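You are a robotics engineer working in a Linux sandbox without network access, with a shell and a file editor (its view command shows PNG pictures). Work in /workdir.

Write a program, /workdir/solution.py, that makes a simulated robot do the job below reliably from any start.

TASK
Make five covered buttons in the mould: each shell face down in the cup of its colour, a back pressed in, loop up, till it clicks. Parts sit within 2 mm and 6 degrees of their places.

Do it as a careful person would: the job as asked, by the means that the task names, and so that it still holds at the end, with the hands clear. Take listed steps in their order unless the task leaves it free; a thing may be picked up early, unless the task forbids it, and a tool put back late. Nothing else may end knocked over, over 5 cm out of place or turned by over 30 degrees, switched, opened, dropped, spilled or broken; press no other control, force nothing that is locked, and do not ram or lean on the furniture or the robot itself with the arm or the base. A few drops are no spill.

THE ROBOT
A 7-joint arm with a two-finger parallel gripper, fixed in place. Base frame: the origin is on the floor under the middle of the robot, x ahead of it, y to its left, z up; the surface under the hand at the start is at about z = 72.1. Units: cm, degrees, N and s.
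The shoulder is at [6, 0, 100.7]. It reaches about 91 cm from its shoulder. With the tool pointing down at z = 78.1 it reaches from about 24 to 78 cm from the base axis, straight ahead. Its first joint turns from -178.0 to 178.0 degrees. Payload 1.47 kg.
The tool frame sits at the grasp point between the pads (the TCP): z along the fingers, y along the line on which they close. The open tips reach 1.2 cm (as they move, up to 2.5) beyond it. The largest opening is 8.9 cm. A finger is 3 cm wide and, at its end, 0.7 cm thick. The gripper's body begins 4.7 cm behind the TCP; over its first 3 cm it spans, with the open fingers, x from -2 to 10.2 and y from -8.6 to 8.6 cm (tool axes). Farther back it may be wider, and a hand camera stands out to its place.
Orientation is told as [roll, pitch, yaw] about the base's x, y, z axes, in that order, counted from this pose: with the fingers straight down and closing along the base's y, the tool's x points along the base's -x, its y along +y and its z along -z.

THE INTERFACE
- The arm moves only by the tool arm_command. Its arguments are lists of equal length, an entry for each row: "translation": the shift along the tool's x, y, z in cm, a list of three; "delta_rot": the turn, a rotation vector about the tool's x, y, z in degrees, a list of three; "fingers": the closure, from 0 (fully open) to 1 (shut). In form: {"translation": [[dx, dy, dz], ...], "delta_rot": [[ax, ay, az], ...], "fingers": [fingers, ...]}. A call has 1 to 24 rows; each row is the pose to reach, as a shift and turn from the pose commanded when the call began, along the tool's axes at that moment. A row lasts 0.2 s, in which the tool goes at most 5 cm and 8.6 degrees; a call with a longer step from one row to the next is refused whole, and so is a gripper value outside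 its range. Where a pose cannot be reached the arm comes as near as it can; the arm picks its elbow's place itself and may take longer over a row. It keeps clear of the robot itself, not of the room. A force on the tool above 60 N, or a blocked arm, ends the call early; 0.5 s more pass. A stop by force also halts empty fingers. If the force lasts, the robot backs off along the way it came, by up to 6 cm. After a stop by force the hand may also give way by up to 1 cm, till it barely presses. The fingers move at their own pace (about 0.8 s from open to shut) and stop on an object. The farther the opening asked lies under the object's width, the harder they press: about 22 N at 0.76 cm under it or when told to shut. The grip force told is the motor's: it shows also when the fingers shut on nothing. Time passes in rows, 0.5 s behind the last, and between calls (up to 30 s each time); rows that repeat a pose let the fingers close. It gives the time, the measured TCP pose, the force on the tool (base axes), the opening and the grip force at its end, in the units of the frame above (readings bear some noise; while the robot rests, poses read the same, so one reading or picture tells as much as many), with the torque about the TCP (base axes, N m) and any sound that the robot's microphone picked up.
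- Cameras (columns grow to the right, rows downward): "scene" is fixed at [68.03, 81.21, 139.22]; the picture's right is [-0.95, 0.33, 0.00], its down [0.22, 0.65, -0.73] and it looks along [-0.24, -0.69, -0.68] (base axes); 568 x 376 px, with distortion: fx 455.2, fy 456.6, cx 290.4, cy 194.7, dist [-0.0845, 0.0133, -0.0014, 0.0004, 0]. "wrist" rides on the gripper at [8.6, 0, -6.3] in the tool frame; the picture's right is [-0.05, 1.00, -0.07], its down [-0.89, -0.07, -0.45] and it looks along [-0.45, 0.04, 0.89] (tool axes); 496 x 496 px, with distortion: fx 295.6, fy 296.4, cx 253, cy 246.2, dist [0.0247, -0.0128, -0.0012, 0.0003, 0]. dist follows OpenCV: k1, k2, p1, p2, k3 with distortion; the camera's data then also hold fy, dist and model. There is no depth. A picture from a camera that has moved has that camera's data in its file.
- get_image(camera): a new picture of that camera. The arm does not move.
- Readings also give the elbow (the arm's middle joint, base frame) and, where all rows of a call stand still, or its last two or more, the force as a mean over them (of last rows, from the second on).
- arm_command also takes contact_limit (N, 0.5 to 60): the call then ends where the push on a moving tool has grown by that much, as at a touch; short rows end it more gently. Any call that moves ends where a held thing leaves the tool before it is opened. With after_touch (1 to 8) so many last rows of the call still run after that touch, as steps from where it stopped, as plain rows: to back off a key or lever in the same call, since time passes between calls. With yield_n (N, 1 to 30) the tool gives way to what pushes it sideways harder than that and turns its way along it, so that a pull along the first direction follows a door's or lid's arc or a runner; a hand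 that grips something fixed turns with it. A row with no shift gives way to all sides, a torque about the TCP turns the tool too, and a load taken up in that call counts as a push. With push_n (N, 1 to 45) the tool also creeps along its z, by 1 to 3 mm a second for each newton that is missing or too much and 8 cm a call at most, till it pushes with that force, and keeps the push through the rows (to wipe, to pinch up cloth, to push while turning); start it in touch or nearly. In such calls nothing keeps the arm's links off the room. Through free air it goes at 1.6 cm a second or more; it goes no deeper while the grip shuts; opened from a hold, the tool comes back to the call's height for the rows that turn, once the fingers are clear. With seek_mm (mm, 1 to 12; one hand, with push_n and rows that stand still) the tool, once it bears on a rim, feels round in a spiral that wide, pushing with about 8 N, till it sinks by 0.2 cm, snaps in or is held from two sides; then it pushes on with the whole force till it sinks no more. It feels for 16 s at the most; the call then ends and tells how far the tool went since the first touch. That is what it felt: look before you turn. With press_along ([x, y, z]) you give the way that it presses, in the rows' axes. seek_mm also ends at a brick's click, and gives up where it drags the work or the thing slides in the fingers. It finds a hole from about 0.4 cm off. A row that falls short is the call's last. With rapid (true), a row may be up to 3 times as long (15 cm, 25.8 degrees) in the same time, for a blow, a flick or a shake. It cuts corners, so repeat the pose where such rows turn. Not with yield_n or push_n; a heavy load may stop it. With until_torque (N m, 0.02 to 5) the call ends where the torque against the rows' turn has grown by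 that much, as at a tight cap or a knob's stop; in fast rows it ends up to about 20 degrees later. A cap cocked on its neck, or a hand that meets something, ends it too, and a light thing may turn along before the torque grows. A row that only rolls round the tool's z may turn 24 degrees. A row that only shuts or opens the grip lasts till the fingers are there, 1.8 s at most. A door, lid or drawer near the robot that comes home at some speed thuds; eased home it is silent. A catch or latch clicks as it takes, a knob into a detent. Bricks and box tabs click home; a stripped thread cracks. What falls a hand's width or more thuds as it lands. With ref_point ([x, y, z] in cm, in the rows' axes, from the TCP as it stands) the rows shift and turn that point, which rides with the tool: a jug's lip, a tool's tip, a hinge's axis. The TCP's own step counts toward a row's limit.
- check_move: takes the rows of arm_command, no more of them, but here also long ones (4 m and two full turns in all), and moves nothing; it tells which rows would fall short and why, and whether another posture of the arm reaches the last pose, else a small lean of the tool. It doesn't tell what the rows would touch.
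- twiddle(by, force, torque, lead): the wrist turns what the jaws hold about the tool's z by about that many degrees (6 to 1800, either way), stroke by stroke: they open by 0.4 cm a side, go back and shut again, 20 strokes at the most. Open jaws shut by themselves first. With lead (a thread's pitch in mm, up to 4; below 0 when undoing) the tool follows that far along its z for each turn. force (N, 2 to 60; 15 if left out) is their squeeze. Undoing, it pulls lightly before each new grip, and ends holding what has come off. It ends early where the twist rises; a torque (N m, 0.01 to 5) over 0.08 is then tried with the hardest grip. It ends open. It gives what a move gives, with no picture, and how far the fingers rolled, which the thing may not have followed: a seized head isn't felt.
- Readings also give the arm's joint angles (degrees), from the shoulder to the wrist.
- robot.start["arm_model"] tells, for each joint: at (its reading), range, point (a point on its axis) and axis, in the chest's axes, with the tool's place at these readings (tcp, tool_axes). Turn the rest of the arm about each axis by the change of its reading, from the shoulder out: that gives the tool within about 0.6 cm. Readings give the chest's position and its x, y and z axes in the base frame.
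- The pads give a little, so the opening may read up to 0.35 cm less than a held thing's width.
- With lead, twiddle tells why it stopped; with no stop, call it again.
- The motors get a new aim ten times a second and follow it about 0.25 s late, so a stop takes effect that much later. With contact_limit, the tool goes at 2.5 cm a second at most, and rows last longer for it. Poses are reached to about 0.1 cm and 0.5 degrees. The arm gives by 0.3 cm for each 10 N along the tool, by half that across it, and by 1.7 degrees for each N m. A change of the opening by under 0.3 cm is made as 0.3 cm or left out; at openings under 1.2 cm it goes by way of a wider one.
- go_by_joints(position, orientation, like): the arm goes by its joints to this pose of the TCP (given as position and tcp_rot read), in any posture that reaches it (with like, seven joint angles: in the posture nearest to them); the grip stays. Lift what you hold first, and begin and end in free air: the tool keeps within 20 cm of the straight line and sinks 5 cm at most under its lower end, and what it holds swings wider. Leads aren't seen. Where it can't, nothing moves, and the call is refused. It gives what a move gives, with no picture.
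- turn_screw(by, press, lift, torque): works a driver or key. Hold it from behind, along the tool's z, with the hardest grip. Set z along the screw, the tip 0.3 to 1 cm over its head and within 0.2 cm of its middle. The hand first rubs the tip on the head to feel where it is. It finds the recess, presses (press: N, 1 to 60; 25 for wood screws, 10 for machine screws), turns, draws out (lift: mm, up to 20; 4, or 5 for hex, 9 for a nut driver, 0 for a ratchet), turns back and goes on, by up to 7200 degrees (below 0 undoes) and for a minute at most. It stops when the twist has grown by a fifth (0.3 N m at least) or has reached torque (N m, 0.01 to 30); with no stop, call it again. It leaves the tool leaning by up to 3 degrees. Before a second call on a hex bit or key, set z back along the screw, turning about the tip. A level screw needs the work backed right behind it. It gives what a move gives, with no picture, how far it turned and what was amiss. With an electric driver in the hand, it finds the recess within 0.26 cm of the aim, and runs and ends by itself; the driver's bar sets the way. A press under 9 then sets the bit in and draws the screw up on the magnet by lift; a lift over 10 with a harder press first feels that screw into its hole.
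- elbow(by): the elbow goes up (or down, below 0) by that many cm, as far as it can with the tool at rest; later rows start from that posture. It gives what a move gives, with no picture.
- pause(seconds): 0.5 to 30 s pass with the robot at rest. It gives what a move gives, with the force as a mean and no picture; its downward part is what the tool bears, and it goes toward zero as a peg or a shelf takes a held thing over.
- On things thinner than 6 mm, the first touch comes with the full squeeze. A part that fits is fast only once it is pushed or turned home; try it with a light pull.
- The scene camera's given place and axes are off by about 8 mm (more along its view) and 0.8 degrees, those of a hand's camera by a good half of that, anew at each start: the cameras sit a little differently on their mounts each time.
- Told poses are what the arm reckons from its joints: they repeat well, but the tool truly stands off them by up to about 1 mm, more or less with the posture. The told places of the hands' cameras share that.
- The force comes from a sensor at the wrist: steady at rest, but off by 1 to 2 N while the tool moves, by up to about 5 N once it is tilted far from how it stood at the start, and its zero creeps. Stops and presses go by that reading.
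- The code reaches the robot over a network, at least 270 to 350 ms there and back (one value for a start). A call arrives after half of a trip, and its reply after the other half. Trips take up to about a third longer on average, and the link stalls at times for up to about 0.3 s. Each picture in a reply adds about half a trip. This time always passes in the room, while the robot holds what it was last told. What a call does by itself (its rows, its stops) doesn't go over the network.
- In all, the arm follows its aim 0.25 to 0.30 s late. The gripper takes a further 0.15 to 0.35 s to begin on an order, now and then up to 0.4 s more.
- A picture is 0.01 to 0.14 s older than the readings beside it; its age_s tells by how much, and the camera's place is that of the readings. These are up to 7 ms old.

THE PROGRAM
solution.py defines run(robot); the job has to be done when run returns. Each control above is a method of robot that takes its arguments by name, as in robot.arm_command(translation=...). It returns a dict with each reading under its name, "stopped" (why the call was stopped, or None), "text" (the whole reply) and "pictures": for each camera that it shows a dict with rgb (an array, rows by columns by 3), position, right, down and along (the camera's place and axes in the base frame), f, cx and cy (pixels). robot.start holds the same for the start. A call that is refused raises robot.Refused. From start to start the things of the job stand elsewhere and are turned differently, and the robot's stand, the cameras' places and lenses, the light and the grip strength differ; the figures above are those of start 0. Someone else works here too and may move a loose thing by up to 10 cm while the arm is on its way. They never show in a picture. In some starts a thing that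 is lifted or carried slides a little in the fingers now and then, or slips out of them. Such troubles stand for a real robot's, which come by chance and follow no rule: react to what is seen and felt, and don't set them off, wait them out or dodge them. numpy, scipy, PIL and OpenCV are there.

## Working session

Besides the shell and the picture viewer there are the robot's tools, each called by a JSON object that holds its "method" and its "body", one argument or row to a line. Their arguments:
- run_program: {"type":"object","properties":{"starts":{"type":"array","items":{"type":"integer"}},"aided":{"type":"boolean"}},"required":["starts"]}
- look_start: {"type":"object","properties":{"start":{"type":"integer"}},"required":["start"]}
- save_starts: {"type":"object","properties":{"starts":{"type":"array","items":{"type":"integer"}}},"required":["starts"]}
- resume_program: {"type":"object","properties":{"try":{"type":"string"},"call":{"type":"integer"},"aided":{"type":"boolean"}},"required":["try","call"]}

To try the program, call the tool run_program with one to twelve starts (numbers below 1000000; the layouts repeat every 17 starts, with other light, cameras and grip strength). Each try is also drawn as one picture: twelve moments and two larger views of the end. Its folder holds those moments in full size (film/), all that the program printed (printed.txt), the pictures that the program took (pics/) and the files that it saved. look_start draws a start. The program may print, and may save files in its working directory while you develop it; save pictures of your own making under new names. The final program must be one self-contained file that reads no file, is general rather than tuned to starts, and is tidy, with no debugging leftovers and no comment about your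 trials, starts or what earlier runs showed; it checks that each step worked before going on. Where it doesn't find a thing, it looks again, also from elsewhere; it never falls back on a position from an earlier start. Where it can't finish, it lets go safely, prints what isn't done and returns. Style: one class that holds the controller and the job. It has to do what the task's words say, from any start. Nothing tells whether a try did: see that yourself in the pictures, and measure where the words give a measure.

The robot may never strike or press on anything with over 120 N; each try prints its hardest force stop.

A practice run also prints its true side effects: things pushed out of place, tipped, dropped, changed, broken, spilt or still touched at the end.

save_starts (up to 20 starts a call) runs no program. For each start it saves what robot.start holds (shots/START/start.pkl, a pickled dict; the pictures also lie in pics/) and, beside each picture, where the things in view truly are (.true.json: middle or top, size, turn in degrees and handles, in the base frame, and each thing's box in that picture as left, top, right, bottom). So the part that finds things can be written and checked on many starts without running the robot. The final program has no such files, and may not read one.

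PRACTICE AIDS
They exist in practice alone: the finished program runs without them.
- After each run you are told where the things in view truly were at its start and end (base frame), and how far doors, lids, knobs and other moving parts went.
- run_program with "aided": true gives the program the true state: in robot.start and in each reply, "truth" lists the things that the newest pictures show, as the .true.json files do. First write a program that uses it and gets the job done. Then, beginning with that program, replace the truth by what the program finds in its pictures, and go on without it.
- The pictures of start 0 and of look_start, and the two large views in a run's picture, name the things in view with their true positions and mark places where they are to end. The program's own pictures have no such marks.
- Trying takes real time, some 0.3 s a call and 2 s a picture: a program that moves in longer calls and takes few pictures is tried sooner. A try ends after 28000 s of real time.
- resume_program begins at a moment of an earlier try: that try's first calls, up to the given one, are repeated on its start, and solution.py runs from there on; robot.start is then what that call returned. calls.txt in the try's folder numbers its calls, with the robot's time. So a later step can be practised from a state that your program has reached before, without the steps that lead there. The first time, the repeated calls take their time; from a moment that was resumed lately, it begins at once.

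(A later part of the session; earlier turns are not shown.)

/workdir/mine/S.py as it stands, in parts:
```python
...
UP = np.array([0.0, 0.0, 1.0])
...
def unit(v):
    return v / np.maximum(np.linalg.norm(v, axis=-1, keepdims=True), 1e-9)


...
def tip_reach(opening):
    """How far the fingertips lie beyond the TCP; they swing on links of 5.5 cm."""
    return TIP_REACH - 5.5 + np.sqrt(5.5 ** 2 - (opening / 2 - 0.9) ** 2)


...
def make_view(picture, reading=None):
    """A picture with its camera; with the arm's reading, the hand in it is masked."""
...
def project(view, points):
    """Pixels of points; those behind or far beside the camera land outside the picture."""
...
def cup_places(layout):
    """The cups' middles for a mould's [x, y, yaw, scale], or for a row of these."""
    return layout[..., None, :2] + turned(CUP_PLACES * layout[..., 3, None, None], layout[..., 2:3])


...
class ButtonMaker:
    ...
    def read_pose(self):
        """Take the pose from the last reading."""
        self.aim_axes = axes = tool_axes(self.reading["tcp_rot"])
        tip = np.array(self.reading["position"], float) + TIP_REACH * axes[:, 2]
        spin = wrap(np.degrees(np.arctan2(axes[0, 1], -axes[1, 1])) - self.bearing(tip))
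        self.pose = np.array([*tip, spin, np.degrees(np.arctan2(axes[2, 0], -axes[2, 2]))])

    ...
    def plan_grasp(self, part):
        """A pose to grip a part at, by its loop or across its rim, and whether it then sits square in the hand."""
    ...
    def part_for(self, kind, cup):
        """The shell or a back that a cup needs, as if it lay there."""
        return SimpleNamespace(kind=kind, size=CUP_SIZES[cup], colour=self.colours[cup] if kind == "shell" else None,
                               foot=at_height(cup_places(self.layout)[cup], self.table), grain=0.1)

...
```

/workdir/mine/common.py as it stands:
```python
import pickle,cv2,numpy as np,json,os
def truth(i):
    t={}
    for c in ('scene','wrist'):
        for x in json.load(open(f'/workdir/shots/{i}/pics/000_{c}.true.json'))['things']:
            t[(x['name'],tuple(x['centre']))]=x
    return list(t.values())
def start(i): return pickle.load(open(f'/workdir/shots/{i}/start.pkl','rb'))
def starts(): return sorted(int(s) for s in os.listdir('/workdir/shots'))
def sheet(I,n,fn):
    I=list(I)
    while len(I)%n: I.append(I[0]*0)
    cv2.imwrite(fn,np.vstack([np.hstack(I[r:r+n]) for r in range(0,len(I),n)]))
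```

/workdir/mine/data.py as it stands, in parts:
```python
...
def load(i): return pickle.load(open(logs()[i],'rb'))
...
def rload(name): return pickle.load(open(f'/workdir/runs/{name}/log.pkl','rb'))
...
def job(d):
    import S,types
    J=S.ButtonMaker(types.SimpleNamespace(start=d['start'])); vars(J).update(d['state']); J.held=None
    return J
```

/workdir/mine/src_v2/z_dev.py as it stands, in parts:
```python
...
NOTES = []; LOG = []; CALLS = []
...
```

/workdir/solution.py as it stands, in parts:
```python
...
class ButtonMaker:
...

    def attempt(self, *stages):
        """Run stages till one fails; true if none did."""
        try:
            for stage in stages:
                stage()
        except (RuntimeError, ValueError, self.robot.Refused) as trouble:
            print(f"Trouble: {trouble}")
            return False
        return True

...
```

View /workdir/runs/022_start107/film.png

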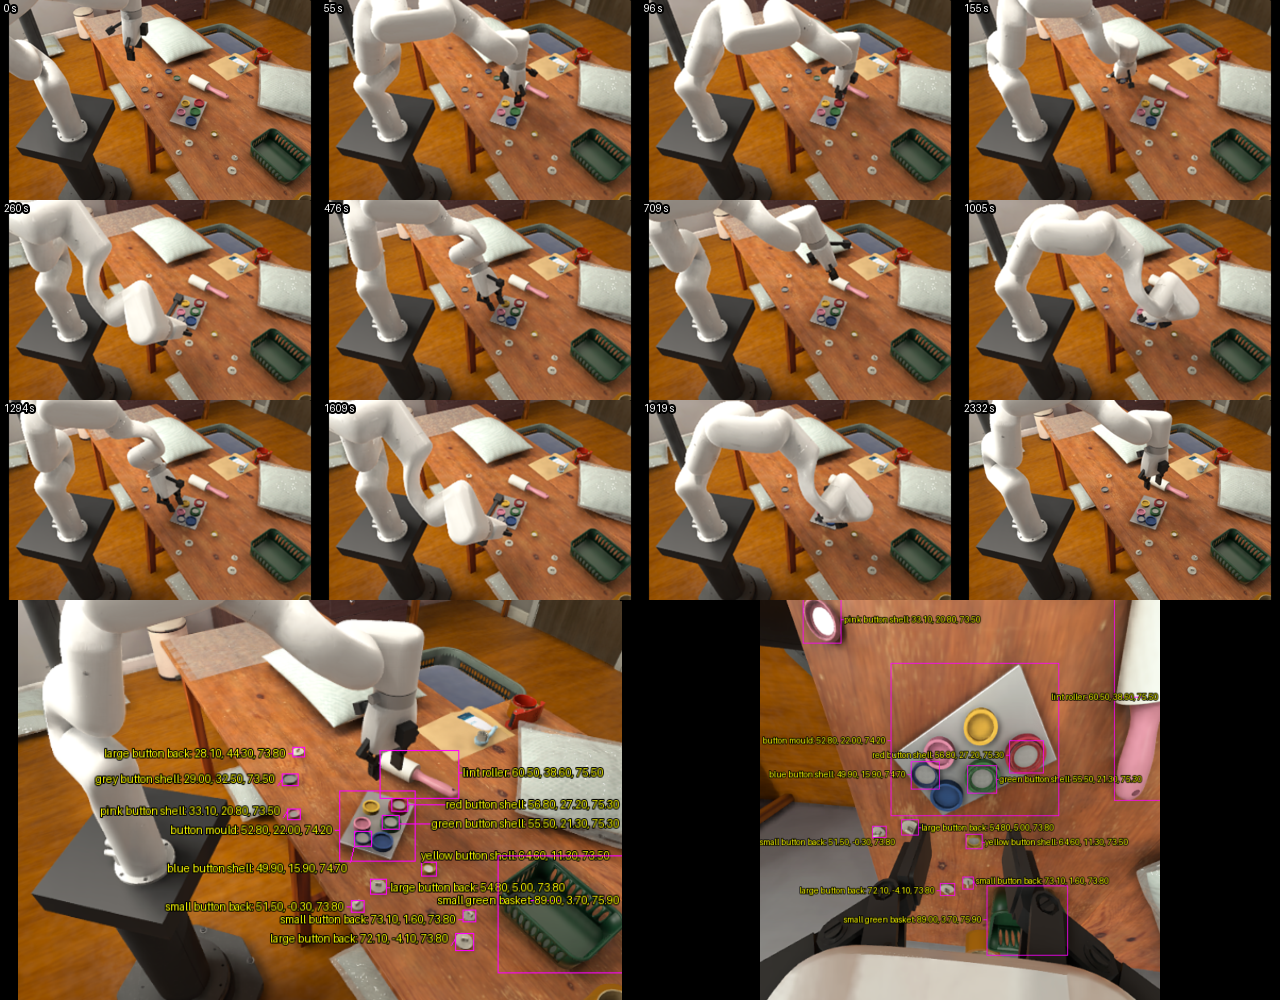

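```bash
cd /workdir && cat mk.sh && cat src/z_dev.py && ls mine src && cat mine/pics.py mine/zoom.py
```

```text
cd /workdir; cat src/[a-z]_*.py > mine/S.py
if [ "$1" = dev ]; then sed "s/^MODE = .*/MODE = '${2:-none}'/" mine/S.py > solution.py; fi
if [ "$1" = final ]; then cat src/[a-y]_*.py | grep -v '#DEV' > solution.py; fi


import copy, pickle, time, traceback
NOTES = []; LOG = []; CALLS = []
def fmt(x):
    if isinstance(x, (float, np.floating)): return '%.2f' % x
    if isinstance(x, (list, tuple, np.ndarray)): return '[' + ' '.join(fmt(y) for y in x) + ']'
    return str(x).replace('\n', ' | ')
def note(*a): NOTES.append('c%d p%d t%.0f ' % (len(CALLS), len(LOG), Rec.t) + ' '.join(fmt(x) for x in a))
class Rec:
    t = 0
    def __init__(s, robot): s.r = robot; s.start = robot.start; s.last = robot.start; s.Refused = robot.Refused
    def __getattr__(s, n):
        def f(**k):
            o = getattr(s.r, n)(**k)
            CALLS.append((n, k, {a: b for a, b in o.items() if a != 'pictures'}))
            if 'position' in o: s.last = o; Rec.t = o.get('time_s', 0)
            if n == 'get_image': LOG.append((len(CALLS), s.last, o))
            if n == 'elbow': note('elbow', k['by'], o['joint angles'])
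            if 'heard' in o['text']: note('HEARD', [l for l in o['text'].split('\n') if 'heard' in l])
            return o
        return f
MODE = 'none'
SIGHTS = []
class Recorder(ButtonMaker):
    def sight(self, part, views, place, half):
        SIGHTS.append(copy.deepcopy(dict(p=len(LOG), n=len(views), part=part, place=place, half=half, state={k: getattr(self, k) for k in ('seated', 'clicked', 'parts', 'layout')})))
        return super().sight(part, views, place, half)
class Dropper(Recorder):
    def search_table(self, part):
        if super().search_table(part): return True
        note('GIVE UP'); self.clicked.add(self.cup); self.lost = None
        raise RuntimeError('given up')
    def advance(self, cup, failures):
        self.cup = cup; super().advance(cup, failures)
    dropped = set(); rng = np.random.default_rng(int(time.time() * 1000))
    def lower_into(self, cup):
        key = (self.held.kind, cup); rng = self.rng
        if key in self.dropped or (self.dropped.add(key) or rng.random() > 0.6): return super().lower_into(cup)
        lean = 0.0
        if MODE == 'drop':
            out = heading(self.layout[2] + (90 if cup < 3 else -90) + rng.uniform(-100, 100))
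            d = rng.uniform(0.4, 4.5); high = rng.choice([HOVER, 4.4 if self.held.kind == 'shell' else 5.3])
            if d > 2.5 and self.clicked: high = HOVER
            place = at_height(cup_places(self.layout)[cup], self.table + HOVER)
            poses = np.array([[*place, spin, 0.0] for spin in (self.pose[3], *SPINS)])
            far = poses + [*(out * 6), 0, 0]
            k = (self.crowding(poses) + self.crowding(far) + 1e-4 * np.abs(poses[:, 3] - self.pose[3])).argmin()
            if self.crowding(far)[k] > .6: d = min(d, 2)
            self.travel(poses[k] + [*(out * d), 0, 0])
        else:
            lean, d, high = rng.choice([-45, 55, 65, 70]), 0, rng.uniform(4, 7)
            self.travel(raised(self.free_spot(lean), HOVER))
        self.move(raised(self.pose, high - HOVER))
        note('DROP', self.held.kind, self.held.size, cup, d, high, lean)
        self.lost, self.held = self.held, None
        self.lost.foot = at_height(self.pose[:2], self.table)
        if MODE == 'tumble' and rng.random() < 0.25:
            note('WRONG FOOT'); self.lost.foot = at_height(self.layout[:2] + unit(self.layout[:2] - self.pose[:2]) * 10, self.table)
        self.set_fingers(self.lost.width + 1.2)
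        raise RuntimeError("dropped on purpose")
def run(robot):
    robot = Rec(robot); J = (Recorder if MODE == 'none' else Dropper)(robot); t0 = time.process_time()
    try: J.work()
    except Exception: note(traceback.format_exc()); raise
    finally:
        note('cpu', time.process_time() - t0)
        open('notes.txt', 'w').write('\n'.join(NOTES) + '\n')
        state = {k: v for k, v in vars(J).items() if k != 'robot'}
        if J.room is not None: state['room'] = SimpleNamespace(corner=J.room.corner, distances=J.room.distances.astype(np.float32))
        pickle.dump(dict(start=robot.start, log=LOG, calls=CALLS, sights=SIGHTS, state=state), open('log.pkl', 'wb'))
mine:
B.pkl
C
R.pkl
S.py
base.py
base.txt
cal.pkl
calls.py
cases.py
collect.py
common.py
data.py
drops.py
dshow.py
e0.png
e1.png
ed.py
geo.py
lay.png
layouts.pkl
lint.py
m1.py
m2.py
m3.py
m_motion0.py
moved.py
n.sh
new.txt
o.png
o0.txt
o1.txt
ok.py
pics.py
s.png
scenes0.png
scenes1.png
src_before_recovery
src_v2
t1.py
t10.py
t11.py
t12.py
t13.py
t14.py
t15.py
t16.py
t17.py
t18.py
t19.py
t2.py
t20.py
t21.py
t22.py
t23.py
t24.py
t25.py
t3.py
t4.py
t5.py
t6.py
t7.py
t8.py
t9.py
two.sh
wrists0.png
wrists1.png
x0.npy
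z.png
zoom.py

src:
a_head.py
b_cam.py
b_rings.py
c_mould.py
d_parts.py
d_tumbled.py
e_room.py
m_class.py
n_look.py
o_job.py
z_dev.py
import sys
from data import *
def show(run,idx,n=4,crop=None,k=1):
    d=pickle.load(open(f'/workdir/runs/{run}/log.pkl','rb')); I=[]
    for i in idx:
        im=d['log'][i-1][2]['pictures']['wrist']['rgb'][:,:,::-1].copy()
        if crop: im=cv2.resize(im[crop[0]:crop[1],crop[2]:crop[3]],None,fx=k,fy=k,interpolation=cv2.INTER_CUBIC)
        cv2.putText(im,str(i),(5,20),0,.6,(255,255,255),2); I.append(im)
    sheet(I,min(n,len(I)),'/workdir/mine/s.png')
if __name__=='__main__':
    c=sys.argv[1]=='-c'; a=sys.argv[1+c:]
    show(a[0],[int(x) for x in a[1:]],4,(220,460,130,370) if c else None,2)
import sys
from data import *
import S
d=rload(sys.argv[1]); P=np.array([float(x) for x in sys.argv[2].split(',')]); P[2]+=d['state']['table']
V=rviews(d,[int(x) for x in sys.argv[3:]]); out=[]
for v in V:
    p=S.project(v,P); r=int(5*v.focal[0]/np.linalg.norm(v.place-P))
    im=cv2.getRectSubPix(v.rgb[:,:,::-1].astype(np.uint8),(2*r,2*r),tuple(map(float,p))); im=cv2.resize(im,(320,320),interpolation=cv2.INTER_CUBIC); cv2.putText(im,str(v.n),(3,14),0,.5,(0,255,255),1); out.append(im)
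while len(out)%4: out.append(out[0]*0)
cv2.imwrite('s.png',np.vstack([np.hstack(out[i:i+4]) for i in range(0,len(out),4)]))
for t in V[0].truth or []:
    if np.linalg.norm(np.array(t.get('centre',t.get('middle',[0,0,0])))-P)<4: print(t)
```

```bash
cd /workdir && ls runs/022_start107/pics | head -70 | tr '\n' ' '; cat runs/022_start107/pics/025_wrist.json; cat runs/022_start111/printed.txt; ls runs/022_start111/pics | wc -l
```

```text
000_scene.json 000_scene.png 000_wrist.json 000_wrist.png 005_wrist.json 005_wrist.png 007_wrist.json 007_wrist.png 010_wrist.json 010_wrist.png 012_wrist.json 012_wrist.png 015_wrist.json 015_wrist.png 017_wrist.json 017_wrist.png 020_wrist.json 020_wrist.png 022_wrist.json 022_wrist.png 025_wrist.json 025_wrist.png 027_wrist.json 027_wrist.png 030_wrist.json 030_wrist.png 032_wrist.json 032_wrist.png 035_wrist.json 035_wrist.png 037_wrist.json 037_wrist.png 040_wrist.json 040_wrist.png 042_wrist.json 042_wrist.png 054_wrist.json 054_wrist.png 062_wrist.json 062_wrist.png 068_wrist.json 068_wrist.png 071_wrist.json 071_wrist.png 080_wrist.json 080_wrist.png 086_wrist.json 086_wrist.png 090_wrist.json 090_wrist.png 105_wrist.json 105_wrist.png 113_wrist.json 113_wrist.png 116_wrist.json 116_wrist.png 118_wrist.json 118_wrist.png 120_wrist.json 120_wrist.png 131_wrist.json 131_wrist.png 133_wrist.json 133_wrist.png 135_wrist.json 135_wrist.png 137_wrist.json 137_wrist.png 145_wrist.json 145_wrist.png {"position": [51.31, 48.05, 113.01], "right": [0.7689, -0.636, -0.0664], "down": [-0.6271, -0.7702, 0.1156], "along": [-0.1246, -0.0473, -0.991], "f": 238.2, "cx": 248.0, "cy": 251.5, "fy": 238.5, "dist": [0.0319, -0.0001, -0.0009, 0.0001, 0], "model": "radial", "age_s": 0.047}Trouble: the back did not click
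Trouble: the back did not click
116
```

```bash
cd /workdir && cp solution.py mine/final_v1.py && rm -rf mine/src_v3 && cp -r src mine/src_v3 && grep -n '#DEV' src/*.py | cut -c1-260; cat mine/ed.py; cat mine/data.py; cat mine/n.sh; cat mine/calls.py
```

```text
src/n_look.py:64:        note('calibrate', len(used), len(views), values)  #DEV
src/n_look.py:72:        note('stock', [(p.kind, p.size, p.colour, p.foot[:2], p.trust) for p in self.parts if p.trust > .3])  #DEV
src/n_look.py:128:        note('table', self.table, self.force())  #DEV
src/n_look.py:140:            note('track', values - self.layout[:3], share)  #DEV
src/o_job.py:6:        note('best', poses[(costs + 1e-4 * (np.abs(poses[:, 3] - self.pose[3]) + 0.5 * np.abs(poses[:, 3]))).argmin()], costs.min())  #DEV
src/o_job.py:53:        note('plan', by_loop, poses[best], 'shift', shifts[best], 'lift', lifts[best], 'hold', holds[best], square[best])  #DEV
src/o_job.py:92:                    note('seen', guess.foot, [(p.kind, p.size, p.colour, p.foot[:2], p.trust, p.grain) for p in seen if p.trust > .3])  #DEV
src/o_job.py:117:        note('grip', self.reading["gripper_width"], part.width, (part.foot - self.pose[:3]) @ self.aim_axes, self.reading['grasp_force'])  #DEV
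src/o_job.py:152:        note('set down', spot, self.pose[2] - pose[2], tilt(upward))  #DEV
src/o_job.py:207:        note('sight', len(places), [(f.foot - [0, 0, self.table], tilt(f.axis), f.trust) for f in found[:3]])  #DEV
src/o_job.py:268:        note('in cup', kind, [(p.kind, p.size, p.colour, (p.foot - at_height(middle, p.foot[2])) @ view.tool, p.trust) for p in parts])  #DEV
src/o_job.py:296:                note(self.held.kind, 'rest', rest)  #DEV
src/o_job.py:325:            note('press', push, self.reading['position'], self.reading['gripper_width'])  #DEV
src/o_job.py:330:                note('surge', force, self.reading['stopped'])  #DEV
src/o_job.py:372:            note('TROUBLE', str(trouble), self.reading['stopped'])  #DEV
src/o_job.py:384:        note('STEP', cup, cup in self.seated)  #DEV
def sub(f,*pairs):
    s=open('/workdir/src/'+f).read()
    for a,b in zip(pairs[::2],pairs[1::2]):
        assert s.count(a)==1,(f,a,s.count(a))
        s=s.replace(a,b)
    open('/workdir/src/'+f,'w').write(s)
def cut(f,a,b,new):
    s=open('/workdir/src/'+f).read()
    i=s.index(a); j=s.index(b,i) if b else len(s)
    open('/workdir/src/'+f,'w').write(s[:i]+new+s[j:])
from common import *
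import glob
LAY=pickle.load(open('/workdir/mine/layouts.pkl','rb'))
def logs():
    out={}
    for f in sorted(glob.glob('/workdir/runs/00[678]_start*/log.pkl')):
        out[int(f.split('start')[1].split('/')[0])]=f
    return dict(sorted(out.items()))
def load(i): return pickle.load(open(logs()[i],'rb'))
def draw(v,rings,col=(255,255,255),k=1,im=None):
    import S
    if im is None: im=cv2.resize(v.rgb[:,:,::-1].astype(np.uint8),None,fx=k,fy=k,interpolation=cv2.INTER_CUBIC)
    for c in rings:
        for p in S.ring_pixels(c,S.spokes(30)): cv2.circle(im,tuple((((p+.5)*k-.5)*16).astype(int)),10,col,-1,cv2.LINE_AA,4)
    return im
CAL=pickle.load(open('/workdir/mine/cal.pkl','rb'))
def views(k):
    import S
    d=load(k); V=[]
    for t,r,g in d['log']:
        v=S.make_view(g['pictures']['wrist'],r); S.remount(v,CAL[k][:6]); S.mask_hand(v,.2); v.tag=t; V.append(v)
    return V
def parts(k): return [t for t in LAY[k%17] if 'shell' in t['name'] or 'button back' in t['name']]
def runs(pat='0*'):
    return [f.split('/')[3] for f in sorted(glob.glob(f'/workdir/runs/{pat}/log.pkl')) if int(f.split('/')[3][:3])>=9]
def rload(name): return pickle.load(open(f'/workdir/runs/{name}/log.pkl','rb'))
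def rviews(d,idx=None,cal=True):
    import S
    V=[]
    for i,(c,r,g) in enumerate(d['log']):
        if idx is not None and i+1 not in idx: continue
        v=S.make_view(g['pictures']['wrist'],r); v.truth=g.get('truth'); v.n=i+1
        if cal: S.remount(v,d['state']['mount']); S.mask_hand(v,.3)
        V.append(v)
    return V
def job(d):
    import S,types
    J=S.ButtonMaker(types.SimpleNamespace(start=d['start'])); vars(J).update(d['state']); J.held=None
    return J
grep -v ' best \| track \| press \| stock \| seen \| in cup \| HEARD \| elbow ' /workdir/runs/$1/notes.txt | cut -c1-${2:-150}
import sys
from data import *
from S import *
np.set_printoptions(linewidth=250,precision=1,suppress=True)
d=rload(sys.argv[1]); J=job(d)
for c in range(int(sys.argv[2]),int(sys.argv[3])+1):
    n,k,o=d['calls'][c-1]
    if 'position' not in o: print(c,n); continue
    J.reading=o; J.read_pose()
    print(c,n[:5],len(k.get('fingers',[])),o['time_s'],J.pose[:2],J.polar(J.pose)-[0,0,J.table,0,0],o['wrist_force'],o['gripper_width'],np.array(o['joint angles']).round(),o['stopped'] or '',[l for l in o['text'].split('\n')[12:] if 'chest' not in l])
```

```bash
cd /workdir && cat > mine/z107.py <<'E'
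import json,cv2,numpy as np,sys,glob
sys.path.insert(0,'mine')
import S
run=sys.argv[1]; P=np.array([float(x) for x in sys.argv[2].split(',')]); out=[]
for n in sys.argv[3:]:
    j=json.load(open(f'runs/{run}/pics/{n}_wrist.json')); j['rgb']=cv2.imread(f'runs/{run}/pics/{n}_wrist.png')[:,:,::-1]
    v=S.make_view(j); p=S.project(v,P); r=int(6*v.focal[0]/np.linalg.norm(v.place-P))
    im=cv2.getRectSubPix(v.rgb[:,:,::-1].astype(np.uint8),(2*r,2*r),tuple(map(float,p))); im=cv2.resize(im,(320,320),interpolation=cv2.INTER_CUBIC); cv2.putText(im,n,(3,14),0,.5,(0,255,255),1); out.append(im)
while len(out)%4: out.append(out[0]*0)
cv2.imwrite('mine/s.png',np.vstack([np.hstack(out[i:i+4]) for i in range(0,len(out),4)]))
E
sh mk.sh; python3 mine/z107.py 022_start107 49.9,15.9,74.7 113 116 118 120 131 133 135 137
```

```text
(no output)
```

View /workdir/mine/s.png

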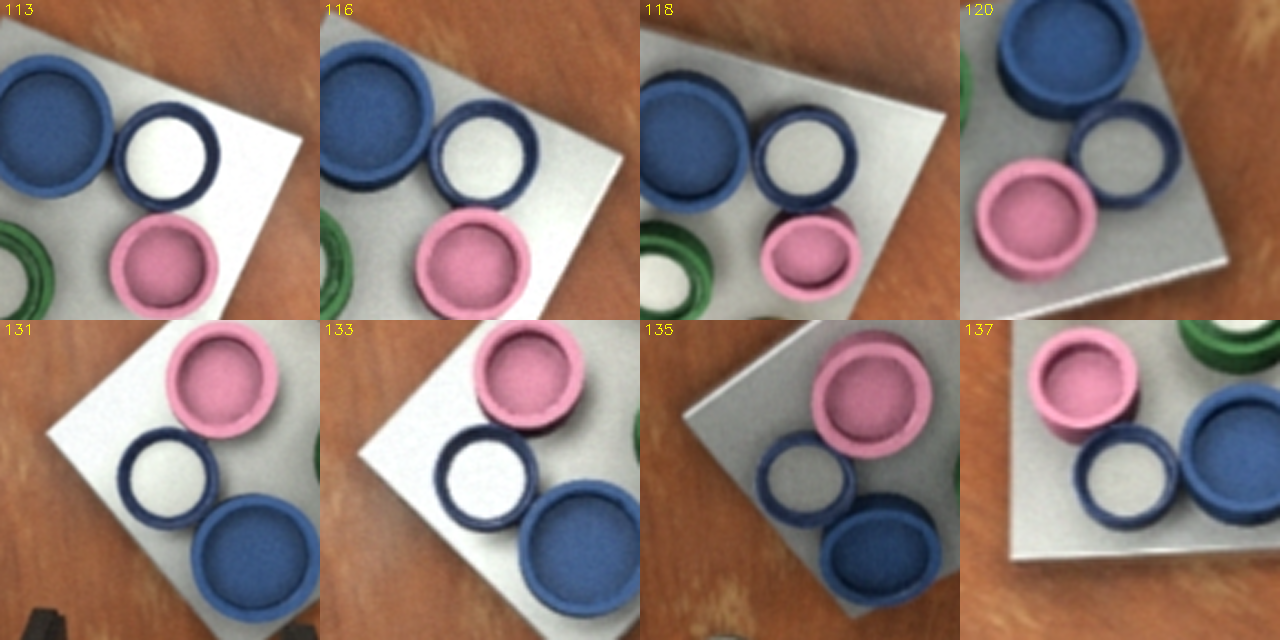

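```bash
cd /workdir && python3 - <<'E'
import sys; sys.path.insert(0,'mine'); from ed import *
sub('z_dev.py',"class Dropper(Recorder):","""    def attempt(self, *stages):
        if sum('TROUBLE' in n and 'purpose' not in n for n in NOTES) > LIMIT: raise KeyError('enough')
        return super().attempt(*stages)
LIMIT = 5
class Dropper(Recorder):""")
E
sh mk.sh dev; tail -62 solution.py | head -20
```

```text
        def f(**k):
            o = getattr(s.r, n)(**k)
            CALLS.append((n, k, {a: b for a, b in o.items() if a != 'pictures'}))
            if 'position' in o: s.last = o; Rec.t = o.get('time_s', 0)
            if n == 'get_image': LOG.append((len(CALLS), s.last, o))
            if n == 'elbow': note('elbow', k['by'], o['joint angles'])
            if 'heard' in o['text']: note('HEARD', [l for l in o['text'].split('\n') if 'heard' in l])
            return o
        return f
MODE = 'none'
SIGHTS = []
class Recorder(ButtonMaker):
    def sight(self, part, views, place, half):
        SIGHTS.append(copy.deepcopy(dict(p=len(LOG), n=len(views), part=part, place=place, half=half, state={k: getattr(self, k) for k in ('seated', 'clicked', 'parts', 'layout')})))
        return super().sight(part, views, place, half)
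    def attempt(self, *stages):
        if sum('TROUBLE' in n and 'purpose' not in n for n in NOTES) > LIMIT: raise KeyError('enough')
        return super().attempt(*stages)
LIMIT = 5
class Dropper(Recorder):
```

{"method": "run_program", "body": {
  "starts": [107,111],
  "aided": true
}}

```text
start 107: the program ran to its end; ended at 468 s after 239 calls; force stops 0; side effects: none; picture: runs/023_start107/film.png
truly, at the start (base frame, cm): red button shell middle [37.1, 30.2, 73.5], turned -143.0 degrees; green button shell middle [43.4, 45.1, 73.5], turned -4.0 degrees; blue button shell middle [37.8, 50.0, 73.5], turned 40.0 degrees; yellow button shell middle [64.6, 11.3, 73.5], turned -36.0 degrees; pink button shell middle [33.1, 20.8, 73.5], turned 114.0 degrees; large button back middle [72.1, -4.1, 73.8], turned 179.0 degrees; large button back middle [28.1, 44.3, 73.8], turned 68.0 degrees; large button back middle [54.8, 5.0, 73.8], turned 3.0 degrees; small button back middle [51.5, -0.3, 73.8], turned -123.0 degrees; small button back middle [73.1, 1.6, 73.8], turned -46.0 degrees; grey button shell middle [29.0, 32.5, 73.5], turned 98.0 degrees; button mould middle [52.8, 22.0, 74.2], turned -102.0 degrees; lint roller middle [60.5, 38.6, 75.5], turned 151.0 degrees
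truly, at the end (base frame, cm): red button shell middle [56.8, 27.2, 75.3], turned -163.0 degrees; green button shell middle [55.6, 21.4, 75.3], turned -31.0 degrees; blue button shell middle [54.3, 15.6, 75.3], turned 10.0 degrees; yellow button shell middle [50.5, 25.5, 75.3], turned -20.0 degrees; pink button shell middle [49.3, 19.7, 75.3], turned 108.0 degrees; large button back middle [54.3, 15.6, 76.2], turned 178.0 degrees; large button back middle [55.6, 21.4, 76.2], turned 31.0 degrees; large button back middle [56.8, 27.2, 76.2], turned 28.0 degrees; small button back middle [50.5, 25.5, 76.2], turned -93.0 degrees; small button back middle [49.3, 19.7, 76.2], turned -27.0 degrees; button mould middle [52.8, 22.0, 74.2], turned -102.0 degrees; lint roller middle [60.5, 38.6, 75.5], turned 151.0 degrees; grey button shell middle [29.0, 32.5, 73.5], turned 98.0 degrees; small green basket middle [89.0, 3.7, 75.9], turned 135.0 degrees
Trouble: the part slipped out of the fingers

start 111: the program ran to its end; ended at 608 s after 305 calls; force stops 0; side effects: none; picture: runs/023_start111/film.png
truly, at the start (base frame, cm): red button shell middle [39.8, 50.0, 71.5], turned -143.0 degrees; green button shell middle [56.5, 19.9, 71.5], turned -52.0 degrees; blue button shell middle [67.1, 7.2, 71.5], turned 137.0 degrees; yellow button shell middle [37.2, 32.2, 71.5], turned -128.0 degrees; pink button shell middle [33.2, 64.5, 71.5], turned -45.0 degrees; large button back middle [23.5, 52.9, 71.8], turned -114.0 degrees; large button back middle [43.5, 23.5, 71.8], turned 92.0 degrees; large button back middle [62.6, 18.8, 71.8], turned -124.0 degrees; small button back middle [42.2, 60.3, 71.8], turned -4.0 degrees; small button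 back middle [65.4, 28.7, 71.8], turned 144.0 degrees; grey button shell middle [29.3, 49.3, 71.5], turned 100.0 degrees; button mould middle [49.5, 38.0, 72.2], turned -65.0 degrees
truly, at the end (base frame, cm): red button shell middle [49.4, 44.5, 73.3], turned -152.0 degrees; green button shell middle [52.0, 39.2, 73.3], turned -33.0 degrees; blue button shell middle [54.5, 33.9, 73.3], turned 168.0 degrees; yellow button shell middle [45.6, 39.4, 73.3], turned -129.0 degrees; pink button shell middle [48.1, 34.1, 73.3], turned -56.0 degrees; large button back middle [52.0, 39.2, 74.2], turned 161.0 degrees; large button back middle [49.4, 44.5, 74.2], turned 107.0 degrees; large button back middle [54.5, 33.9, 74.2], turned -106.0 degrees; small button back middle [48.1, 34.1, 74.2], turned -24.0 degrees; small button back middle [45.6, 39.4, 74.2], turned 162.0 degrees; button mould middle [49.5, 38.0, 72.2], turned -65.0 degrees; lint roller middle [58.1, 56.7, 73.5], turned -177.0 degrees; grey button shell middle [29.3, 49.3, 71.5], turned 100.0 degrees; small green basket middle [85.3, 20.4, 74.2], turned 130.0 degrees
Trouble: the fingers missed the part
Trouble: the part slipped out of the fingers
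Trouble: the part did not come to rest on its seat
```

```bash
cd /workdir/mine && grep -v ' best \| track \| stock \| seen \| elbow ' ../runs/023_start111/notes.txt | cut -c1-170 | sed -n 30,200p
```

```text
c87 p27 t174 plan False [32.62 40.95 71.57 128.05 0.00] shift 0.00 lift 0.00 hold 0.47 True
c89 p28 t177 plan False [32.65 40.98 71.57 128.06 0.00] shift 0.00 lift 0.00 hold 0.47 True
c92 p28 t183 grip 2.81 2.85 [-0.04 0.03 0.59] 17.60
c97 p29 t194 shell rest 0.09
c100 p30 t197 in cup shell [[shell small yellow [-0.01 -0.03 0.00] 1.00]]
c100 p30 t197 STEP 4 False
c100 p30 t197 plan False [33.11 64.56 71.59 -152.16 -15.00] shift 0.00 lift 0.00 hold 0.47 False
c105 p32 t213 plan False [33.19 64.54 71.59 -152.09 -15.00] shift 0.00 lift 0.00 hold 0.47 False
c109 p32 t224 grip 2.84 2.85 [0.24 -0.06 0.57] 16.70
c114 p32 t235 set down [33.42 55.95 70.99 -130.00 -15.00] 0.01 0.29
c116 p32 t238 plan False [33.42 55.95 71.57 -128.88 0.00] shift 0.00 lift 0.00 hold 0.47 True
c118 p33 t240 plan False [33.35 55.95 71.57 -128.93 0.00] shift 0.00 lift 0.00 hold 0.47 True
c121 p33 t247 grip 2.81 2.85 [-0.01 -0.01 0.54] 16.50
c126 p34 t259 shell rest 0.13
c129 p35 t262 in cup shell [[shell small pink [0.01 0.04 0.00] 1.00]]
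c129 p35 t262 STEP 0 True
c129 p35 t262 plan True [43.54 23.44 71.71 -118.95 0.00] shift 0.00 lift 0.00 hold 0.85 True
c131 p36 t265 plan True [43.54 23.43 71.71 -118.94 0.00] shift 0.00 lift 0.00 hold 0.85 True
c134 p36 t271 grip 0.47 0.37 [0.02 -0.04 0.73] 19.90
c139 p37 t284 back rest 0.13
c140 p37 t285 press [0.10 0.18 3.20] [49.37 44.52 76.69] 0.47
c141 p37 t286 press [0.42 0.46 7.83] [49.32 44.47 76.69] 0.47
c142 p37 t288 press [0.62 -0.18 11.62] [49.31 44.47 76.68] 0.47
c143 p37 t290 press [0.29 0.53 15.72] [49.31 44.43 76.67] 0.47
c144 p37 t291 press [0.35 -0.13 18.98] [49.31 44.45 76.59] 0.47
c145 p37 t292 press [2.86 1.79 17.98] [49.28 44.39 76.32] 0.47
c146 p37 t294 press [0.79 0.87 23.98] [49.28 44.38 76.31] 0.47
c147 p37 t295 press [2.36 2.17 26.75] [49.27 44.37 76.30] 0.47
c148 p37 t298 HEARD [heard: snap]
c148 p37 t298 surge 35 None
c151 p37 t305 STEP 1 True
c151 p37 t305 plan True [23.51 52.91 71.71 -4.67 0.00] shift 0.00 lift 0.00 hold 0.85 True
c153 p38 t310 plan True [23.49 52.90 71.71 -3.69 0.00] shift 0.00 lift 0.00 hold 0.85 True
c156 p38 t317 grip 0.47 0.37 [0.00 0.02 0.68] 19.80
c157 p38 t318 TROUBLE the part slipped out of the fingers None
c165 p42 t328 sight 419 [[[24.69 49.86 1.53] 142.55 0.91] [[24.45 49.46 0.28] 16.44 0.27] [[24.26 49.69 0.22] 15.36 0.24]]
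c165 p42 t328 plan False [25.28 50.26 72.48 -34.83 65.00] shift 0.00 lift 0.34 hold 0.63 False
c169 p42 t342 grip 3.20 3.20 [-0.24 -0.01 -0.67] 20.70
c174 p42 t359 set down [33.38 41.95 70.99 40.00 -40.00] 0.06 37.90
c184 p46 t373 sight 3385 [[[33.11 42.84 0.13] 1.16 0.99] [[52.12 39.30 2.69] 162.86 0.36] [[52.69 42.39 1.31] 47.10 0.23]]
c184 p46 t373 STEP 1 True
c184 p46 t373 plan True [33.11 42.84 71.71 118.35 0.00] shift 0.00 lift 0.00 hold 0.85 True
c187 p47 t382 plan True [33.14 42.83 71.71 118.38 0.00] shift 0.00 lift 0.00 hold 0.85 True
c190 p47 t389 grip 0.47 0.37 [-0.04 0.04 0.73] 19.90
c195 p48 t400 back rest 0.57
c195 p48 t400 TROUBLE the part did not come to rest on its seat stopped in row 12: the force on the tool changed by as much as was asked; the commanded pose now lies on t
c200 p48 t409 set down [39.41 31.94 70.99 120.00 0.00] 0.43 0.28
c210 p52 t422 sight 4741 [[[39.39 31.82 0.12] 0.94 0.99] [[39.39 31.81 0.13] 2.09 0.83] [[54.67 33.65 2.73] 164.97 0.41]]
c210 p52 t422 STEP 1 True
c210 p52 t422 plan True [39.39 31.82 71.71 120.41 0.00] shift 0.00 lift 0.00 hold 0.85 True
c212 p53 t432 plan True [39.41 31.83 71.71 120.41 0.00] shift 0.00 lift 0.00 hold 0.85 True
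c215 p53 t439 grip 0.47 0.37 [0.09 0.01 0.72] 20.00
c220 p54 t450 back rest 0.13
c221 p54 t451 press [0.20 0.61 3.25] [52.05 39.15 76.69] 0.47
c222 p54 t453 press [0.42 0.65 7.88] [52.01 39.12 76.68] 0.47
c223 p54 t454 press [-0.04 -0.22 11.90] [52.00 39.14 76.66] 0.47
c224 p54 t456 press [-0.56 -0.45 16.80] [51.99 39.16 76.65] 0.47
c225 p54 t457 press [0.64 1.59 19.43] [51.93 39.11 76.57] 0.47
c226 p54 t458 press [0.44 1.44 21.47] [51.88 39.08 76.34] 0.47
c227 p54 t460 press [0.04 0.58 25.82] [51.88 39.10 76.33] 0.47
c228 p54 t463 surge 35 None
c229 p54 t466 HEARD [heard: snap]
c229 p54 t466 surge 42 None
c232 p54 t471 STEP 2 True
c232 p54 t471 plan True [62.61 18.72 71.71 35.72 0.00] shift 0.00 lift 0.00 hold 0.85 True
c234 p55 t475 plan True [62.59 18.74 71.71 37.70 0.00] shift 0.00 lift 0.00 hold 0.85 True
c238 p55 t483 grip 0.47 0.37 [-0.00 0.04 0.68] 19.50
c243 p56 t494 back rest 0.12
c244 p56 t495 press [0.19 0.49 3.75] [54.45 33.83 76.64] 0.47
c245 p56 t497 press [-0.47 -0.11 9.40] [54.44 33.82 76.65] 0.47
c246 p56 t498 press [-0.90 0.11 13.25] [54.45 33.81 76.65] 0.47
c247 p56 t500 press [-0.55 0.31 17.67] [54.45 33.81 76.64] 0.47
c248 p56 t501 press [0.98 0.62 19.75] [54.43 33.80 76.53] 0.47
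c249 p56 t502 press [1.44 1.68 21.81] [54.37 33.77 76.40] 0.47
c250 p56 t504 press [0.87 0.81 26.11] [54.35 33.76 76.39] 0.47
c251 p56 t507 surge 35 None
c252 p56 t510 HEARD [heard: snap]
c252 p56 t510 surge 42 None
c255 p56 t516 STEP 3 True
c255 p56 t516 plan True [65.39 28.64 71.71 120.27 0.00] shift 0.00 lift 0.00 hold 0.85 True
c257 p57 t519 plan True [65.42 28.65 71.71 117.28 0.00] shift 0.00 lift 0.00 hold 0.85 True
c261 p57 t527 grip 0.47 0.37 [0.01 -0.01 0.76] 19.40
c266 p58 t539 back rest 0.13
c267 p58 t541 press [0.24 0.34 3.96] [45.55 39.42 76.72] 0.47
c268 p58 t542 press [0.52 0.31 9.69] [45.53 39.38 76.71] 0.47
c269 p58 t544 press [0.26 0.51 13.72] [45.52 39.37 76.69] 0.47
c270 p58 t545 press [-0.61 -0.03 18.89] [45.53 39.37 76.66] 0.47
c271 p58 t546 press [1.05 1.56 18.11] [45.46 39.30 76.36] 0.47
c272 p58 t548 press [0.25 0.72 22.83] [45.46 39.30 76.35] 0.47
c273 p58 t550 press [0.63 0.55 28.25] [45.43 39.30 76.33] 0.47
c274 p58 t552 HEARD [heard: snap]
c274 p58 t552 surge 35 None
c277 p58 t558 STEP 4 True
c277 p58 t558 plan True [42.25 60.29 71.71 121.04 0.00] shift 0.00 lift 0.00 hold 0.85 True
c281 p60 t565 plan True [42.19 60.25 71.71 117.01 0.00] shift 0.00 lift 0.00 hold 0.85 True
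c285 p60 t574 grip 0.47 0.37 [0.06 0.01 0.73] 19.40
c290 p61 t587 back rest 0.15
c291 p61 t588 press [0.67 -0.25 4.97] [48.13 34.06 76.71] 0.47
c292 p61 t590 press [0.38 -0.22 9.34] [48.11 34.05 76.70] 0.47
c293 p61 t591 press [0.24 -0.32 13.79] [48.10 34.03 76.69] 0.47
c294 p61 t593 press [0.69 -0.32 19.08] [48.09 33.97 76.63] 0.47
c295 p61 t594 press [1.53 0.25 19.57] [48.06 33.96 76.33] 0.47
c296 p61 t596 press [1.77 0.83 23.18] [48.04 33.95 76.33] 0.47
c297 p61 t597 HEARD [heard: snap]
c297 p61 t597 press [1.38 1.03 28.07] [48.00 33.97 76.26] 0.47
c303 p62 t605 in cup back [[back large None [-0.00 0.01 0.00] 1.00]]
c303 p62 t605 in cup back [[back large None [-0.06 0.02 -0.00] 1.00]]
c303 p62 t605 in cup back [[back large None [-0.03 0.05 0.00] 1.00] [shell small yellow [1.58 3.12 0.02] 0.10]]
c303 p62 t605 in cup back [[back small None [-0.05 0.04 0.00] 1.00]]
c303 p62 t605 in cup back [[back small None [-0.02 -0.02 -0.00] 1.00]]
c305 p63 t607 cpu 61.40
```

```bash
cd /workdir/mine && sh n.sh 023_start107 | sed -n 1,32p; grep -n 'arm_command\|elbow\|go_by' ../runs/022_start111/calls.txt | awk '{print $1,$2}' | sed -n 120,260p | tr '\n' ';'
```

```text
c26 p12 t38 calibrate 8 12 [-0.32 0.01 -0.08 0.05 0.27 0.33 72.48 52.83 22.07 257.92 0.99]
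c34 p16 t61 calibrate 13 16 [-0.42 0.19 -0.53 -0.01 0.33 0.34 73.07 52.71 22.00 257.90 0.99]
c39 p16 t76 table 73.00 [-0.20 -0.50 0.40]
c40 p16 t77 calibrate 11 16 [-0.43 0.13 -0.48 -0.08 0.36 0.36 73.00 52.71 22.00 257.89 0.99]
c40 p16 t77 STEP 0 False
c40 p16 t77 plan False [37.08 30.25 73.53 130.77 0.00] shift 0.00 lift 0.00 hold 0.48 True
c42 p17 t87 plan False [37.10 30.23 73.53 130.80 0.00] shift 0.00 lift 0.00 hold 0.48 True
c45 p17 t94 grip 3.75 3.77 [-0.03 -0.07 0.61] 22.90
c50 p18 t105 shell rest 0.24
c53 p19 t108 STEP 1 False
c53 p19 t108 plan False [43.35 45.07 73.53 129.65 0.00] shift 0.00 lift 0.00 hold 0.48 True
c55 p20 t112 plan False [43.37 45.08 73.53 129.65 0.00] shift 0.00 lift 0.00 hold 0.48 True
c58 p20 t118 grip 3.75 3.77 [-0.05 -0.02 0.52] 27.50
c64 p21 t133 shell rest 0.08
c67 p22 t136 STEP 2 False
c67 p22 t136 plan False [37.77 50.20 73.64 -127.53 -20.00] shift 0.00 lift 0.07 hold 0.41 False
c70 p23 t146 plan False [37.79 50.18 73.64 -127.51 -20.00] shift 0.00 lift 0.07 hold 0.41 False
c73 p23 t152 grip 3.75 3.77 [0.33 -0.01 0.60] 23.20
c78 p23 t163 set down [36.73 37.98 73.00 -110.00 -20.00] 0.01 0.35
c80 p23 t166 plan False [36.73 37.98 73.53 -111.03 0.00] shift 0.00 lift 0.00 hold 0.48 True
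c82 p24 t168 plan False [36.63 37.96 73.53 -111.11 0.00] shift 0.00 lift 0.00 hold 0.48 True
c85 p24 t174 grip 3.75 3.77 [0.01 -0.08 0.56] 22.30
c90 p25 t187 shell rest 0.05
c93 p26 t190 STEP 3 False
c93 p26 t190 plan False [64.66 11.32 73.59 -110.93 0.00] shift 0.00 lift 0.00 hold 0.48 True
c95 p27 t193 plan False [64.66 11.31 73.59 -110.92 0.00] shift 0.00 lift 0.00 hold 0.48 True
c98 p27 t200 grip 2.88 2.88 [-0.01 0.03 0.61] 23.10
c103 p28 t212 shell rest 0.04
c106 p29 t216 STEP 4 False
c106 p29 t216 plan False [33.08 20.86 73.59 -107.62 0.00] shift 0.00 lift 0.00 hold 0.48 True
c108 p30 t219 plan False [33.11 20.78 73.59 -107.48 0.00] shift 0.00 lift 0.00 hold 0.48 True
c111 p30 t225 grip 2.88 2.88 [0.04 0.02 0.67] 22.10
155:155 314.1;156:156 318.6;157:157 319.8;158:158 321.7;159:159 323.9;161:161 326.1;163:163 328.9;165:165 331.6;167:167 344.5;169:169 347.0;170:170 349.1;171:171 351.0;172:172 352.6;173:173 355.4;175:175 357.9;176:176 362.0;177:177 363.4;178:178 364.9;179:179 366.5;180:180 367.9;181:181 369.4;182:182 370.8;183:183 372.3;184:184 375.4;185:185 378.4;186:186 381.5;187:187 383.6;188:188 385.4;189:189 388.6;190:190 390.7;191:191 392.4;192:192 396.3;193:193 397.5;194:194 399.1;195:195 401.4;197:197 403.7;199:199 406.6;201:201 409.9;203:203 424.2;205:205 426.8;206:206 428.9;207:207 430.7;208:208 432.4;209:209 435.3;211:211 438.0;212:212 441.9;213:213 443.4;214:214 444.8;215:215 446.3;216:216 447.7;217:217 449.2;218:218 450.7;219:219 452.1;220:220 455.2;221:221 458.2;222:222 460.3;223:223 461.9;224:224 463.4;225:225 467.1;227:227 470.3;228:228 472.4;229:229 474.2;230:230 475.8;231:231 479.2;233:233 481.6;234:234 485.8;235:235 487.2;236:236 488.7;237:237 490.1;238:238 491.6;239:239 493.1;240:240 494.6;241:241 496.0;242:242 499.0;243:243 502.1;244:244 505.1;245:245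 507.2;246:246 508.9;247:247 510.4;248:248 514.1;250:250 516.3;251:251 517.5;252:252 519.6;253:253 521.2;254:254 523.0;255:255 528.0;257:257 530.4;258:258 534.3;259:259 535.7;260:260 537.3;261:261 538.8;262:262 540.3;263:263 541.8;264:264 543.2;265:265 544.7;266:266 547.7;267:267 549.7;268:268 551.4;269:269 552.8;270:270 556.9;272:272 561.0;274:274 566.4;275:275 567.6;276:276 569.6;277:277 571.5;278:278 573.2;279:279 577.5;281:281 579.8;282:282 583.6;283:283 585.0;284:284 586.5;285:285 587.9;286:286 589.5;287:287 590.9;288:288 592.3;289:289 595.4;290:290 597.2;291:291 598.8;292:292 600.3;293:293 601.3;294:294 602.8;296:296 604.7;
```

```bash
cd /workdir && cat > solution.py <<'E'
import pickle
def run(robot):
    s = robot.start
    print(s['text'][:900])
    a = robot.get_image(camera='wrist'); b = robot.get_image(camera='scene')
    pickle.dump((s, a, b), open('probe.pkl', 'wb'))
    for t in a.get('truth', []):
        if 'blue' in t['name'] or 'mould' in t['name']: print(t)
E
```

```text
(no output)
```

{"method": "resume_program", "body": {
  "try": "022_start107",
  "call": 113,
  "aided": true
}}

```text
start 107: the program ran to its end; ended at 251 s after 2 calls; force stops 0; side effects: cb mould is still touched; picture: runs/024_start107/film.png
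truly, at the start (base frame, cm): red button shell middle [37.1, 30.2, 73.5], turned -143.0 degrees; green button shell middle [43.4, 45.1, 73.5], turned -4.0 degrees; blue button shell middle [37.8, 50.0, 73.5], turned 40.0 degrees; yellow button shell middle [64.6, 11.3, 73.5], turned -36.0 degrees; pink button shell middle [33.1, 20.8, 73.5], turned 114.0 degrees; large button back middle [72.1, -4.1, 73.8], turned 179.0 degrees; large button back middle [28.1, 44.3, 73.8], turned 68.0 degrees; large button back middle [54.8, 5.0, 73.8], turned 3.0 degrees; small button back middle [51.5, -0.3, 73.8], turned -123.0 degrees; small button back middle [73.1, 1.6, 73.8], turned -46.0 degrees; grey button shell middle [29.0, 32.5, 73.5], turned 98.0 degrees; button mould middle [52.8, 22.0, 74.2], turned -102.0 degrees; lint roller middle [60.5, 38.6, 75.5], turned 151.0 degrees
truly, at the end (base frame, cm): red button shell middle [56.8, 27.2, 75.3], turned -160.0 degrees; green button shell middle [55.5, 21.3, 75.3], turned -32.0 degrees; blue button shell middle [49.9, 15.9, 74.7], turned 8.0 degrees; yellow button shell middle [64.6, 11.3, 73.5], turned -36.0 degrees; pink button shell middle [33.1, 20.8, 73.5], turned 114.0 degrees; large button back middle [72.1, -4.1, 73.8], turned 179.0 degrees; large button back middle [28.1, 44.3, 73.8], turned 68.0 degrees; large button back middle [54.8, 5.0, 73.8], turned 3.0 degrees; small button back middle [51.5, -0.3, 73.8], turned -123.0 degrees; small button back middle [73.1, 1.6, 73.8], turned -46.0 degrees; button mould middle [52.8, 22.0, 74.2], turned -102.0 degrees; lint roller middle [60.5, 38.6, 75.5], turned 151.0 degrees; grey button shell middle [29.0, 32.5, 73.5], turned 98.0 degrees; small green basket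 middle [89.0, 3.7, 75.9], turned 135.0 degrees
truly, parts that move: tape roller turns from 0 (shut) to 360 (open) degrees: -0 at the start, -0 to -0 on the way, -0 at the end
time_s: 249.7
position: [51.07, 14.84, 78.14]
tcp_rot: [0.4, 40.1, -44.1]
wrist_force: [-0.2, 0.4, 1.0]
moment: [0.02, -0.01, 0.03]
gripper_width: 4.95
grasp_force: 0.0
joint angles: [18.0, 37.2, -15.7, 101.1, 38.9, 77.7, -153.5]
elbow: [27.1, 5.4, 121.0]
joints allow a turn about the tool's z of: [340.0, -30.0]
chest position: [-0.0, -0.01, 100.69]
chest axes: [[1.0, 0.0, 0.0], [0.0, 1.0, 0.0], [0.0, 0.0, 1.0]]
stopped in row 7: the force on the tool changed by as much as was asked; the commanded pose now lies on the row's line, as far along as the tool got
{'name': 'blue button shell', 'centre': [49.9, 15.9, 74.7], 'size': [3.8, 3.8, 1.1], 'yaw': 8.0, 'tilt': 0, 'foot_top_z': [74.1, 75.2]}
{'name': 'button mould', 'centre': [52.8, 22.0, 74.2], 'size': [18.4, 11.9, 2.5], 'yaw': -102.0, 'tilt': 0, 'foot_top_z': [72.9, 75.4]}
```

```bash
cd /workdir/mine && cat > u1.py <<'E'
from data import *
from S import *
import S
np.set_printoptions(linewidth=250,precision=2,suppress=True)
s,a,b=pickle.load(open('../runs/024_start107/probe.pkl','rb'))
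d=rload('023_start107'); J=job(d); J.reading=s; J.read_pose(); print(J.pose, J.table, J.layout)
J.seated={0,1}; J.clicked=set(); J.parts=[]
ax=J.aim_axes; tip=np.array(s['position'])+tip_reach(4.95)*ax[:,2]
for y in (-1,1):
  for x in (-1.4,1.4):
    for t in (0,.65):
      c=tip+ax@[x,y*(4.95/2+t),0]; print(y,x,t,c-[0,0,J.table], np.linalg.norm(cup_places(J.layout)-c[:2],axis=1)[[2,4]])
for k in range(6):
    r=np.random.default_rng(k)
    p=J.part_for('shell',2); p.foot=np.array([49.85,15.9,J.table+1.2])+r.normal(size=3)*.07; p.axis=unit(UP+r.normal(size=3)*.03); p.astray=True; p.loop=0
    J.plan_grasp(p); print(S.NOTES[-2:])
im=a['pictures']['wrist']['rgb'][:,:,::-1]; cv2.imwrite('s.png',cv2.resize(im[200:440,130:370],None,fx=3,fy=3,interpolation=cv2.INTER_CUBIC))
E
python3 u1.py
```

```text
[ 49.93  15.97  76.23 115.65  40.1 ] 73.00003732788255 [ 52.71  22.02 257.95   0.99]
-1 -1.4 0 [49.07 13.35  2.49] [5.68 6.36]
-1 -1.4 0.65 [48.62 12.89  2.49] [6.28 6.85]
-1 1.4 0 [47.53 14.84  4.29] [6.8  5.17]
-1 1.4 0.65 [47.08 14.38  4.29] [7.31 5.77]
1 -1.4 0 [52.53 16.89  2.52] [2.18 4.3 ]
1 -1.4 0.65 [52.98 17.36  2.52] [2.19 4.39]
1 1.4 0 [50.99 18.38  4.32] [4.31 2.17]
1 1.4 0.65 [51.45 18.85  4.32] [4.32 2.33]
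['c0 p0 t0 best [50.53 15.33 75.28 -58.83 40.00] 0.88', 'c0 p0 t0 plan False [50.53 15.33 75.28 -58.83 40.00] shift 0.40 lift 0.35 hold 0.51 False']
['c0 p0 t0 best [50.79 15.32 75.28 -54.84 40.00] 0.93', 'c0 p0 t0 plan False [50.79 15.32 75.28 -54.84 40.00] shift 0.80 lift 0.12 hold 0.52 False']
['c0 p0 t0 best [50.43 15.35 75.28 -61.39 40.00] 0.92', 'c0 p0 t0 plan False [50.43 15.35 75.28 -61.39 40.00] shift 0.40 lift 0.43 hold 0.44 False']
['c0 p0 t0 best [49.33 16.28 75.28 118.90 40.00] 0.88', 'c0 p0 t0 plan False [49.33 16.28 75.28 118.90 40.00] shift 0.40 lift 0.37 hold 0.49 False']
['c0 p0 t0 best [49.17 16.45 75.47 117.00 45.00] 0.98', 'c0 p0 t0 plan False [49.17 16.45 75.47 117.00 45.00] shift 0.40 lift 0.39 hold 0.50 False']
['c0 p0 t0 best [49.20 16.46 75.28 114.80 40.00] 0.94', 'c0 p0 t0 plan False [49.20 16.46 75.28 114.80 40.00] shift 0.40 lift 0.42 hold 0.46 False']
```

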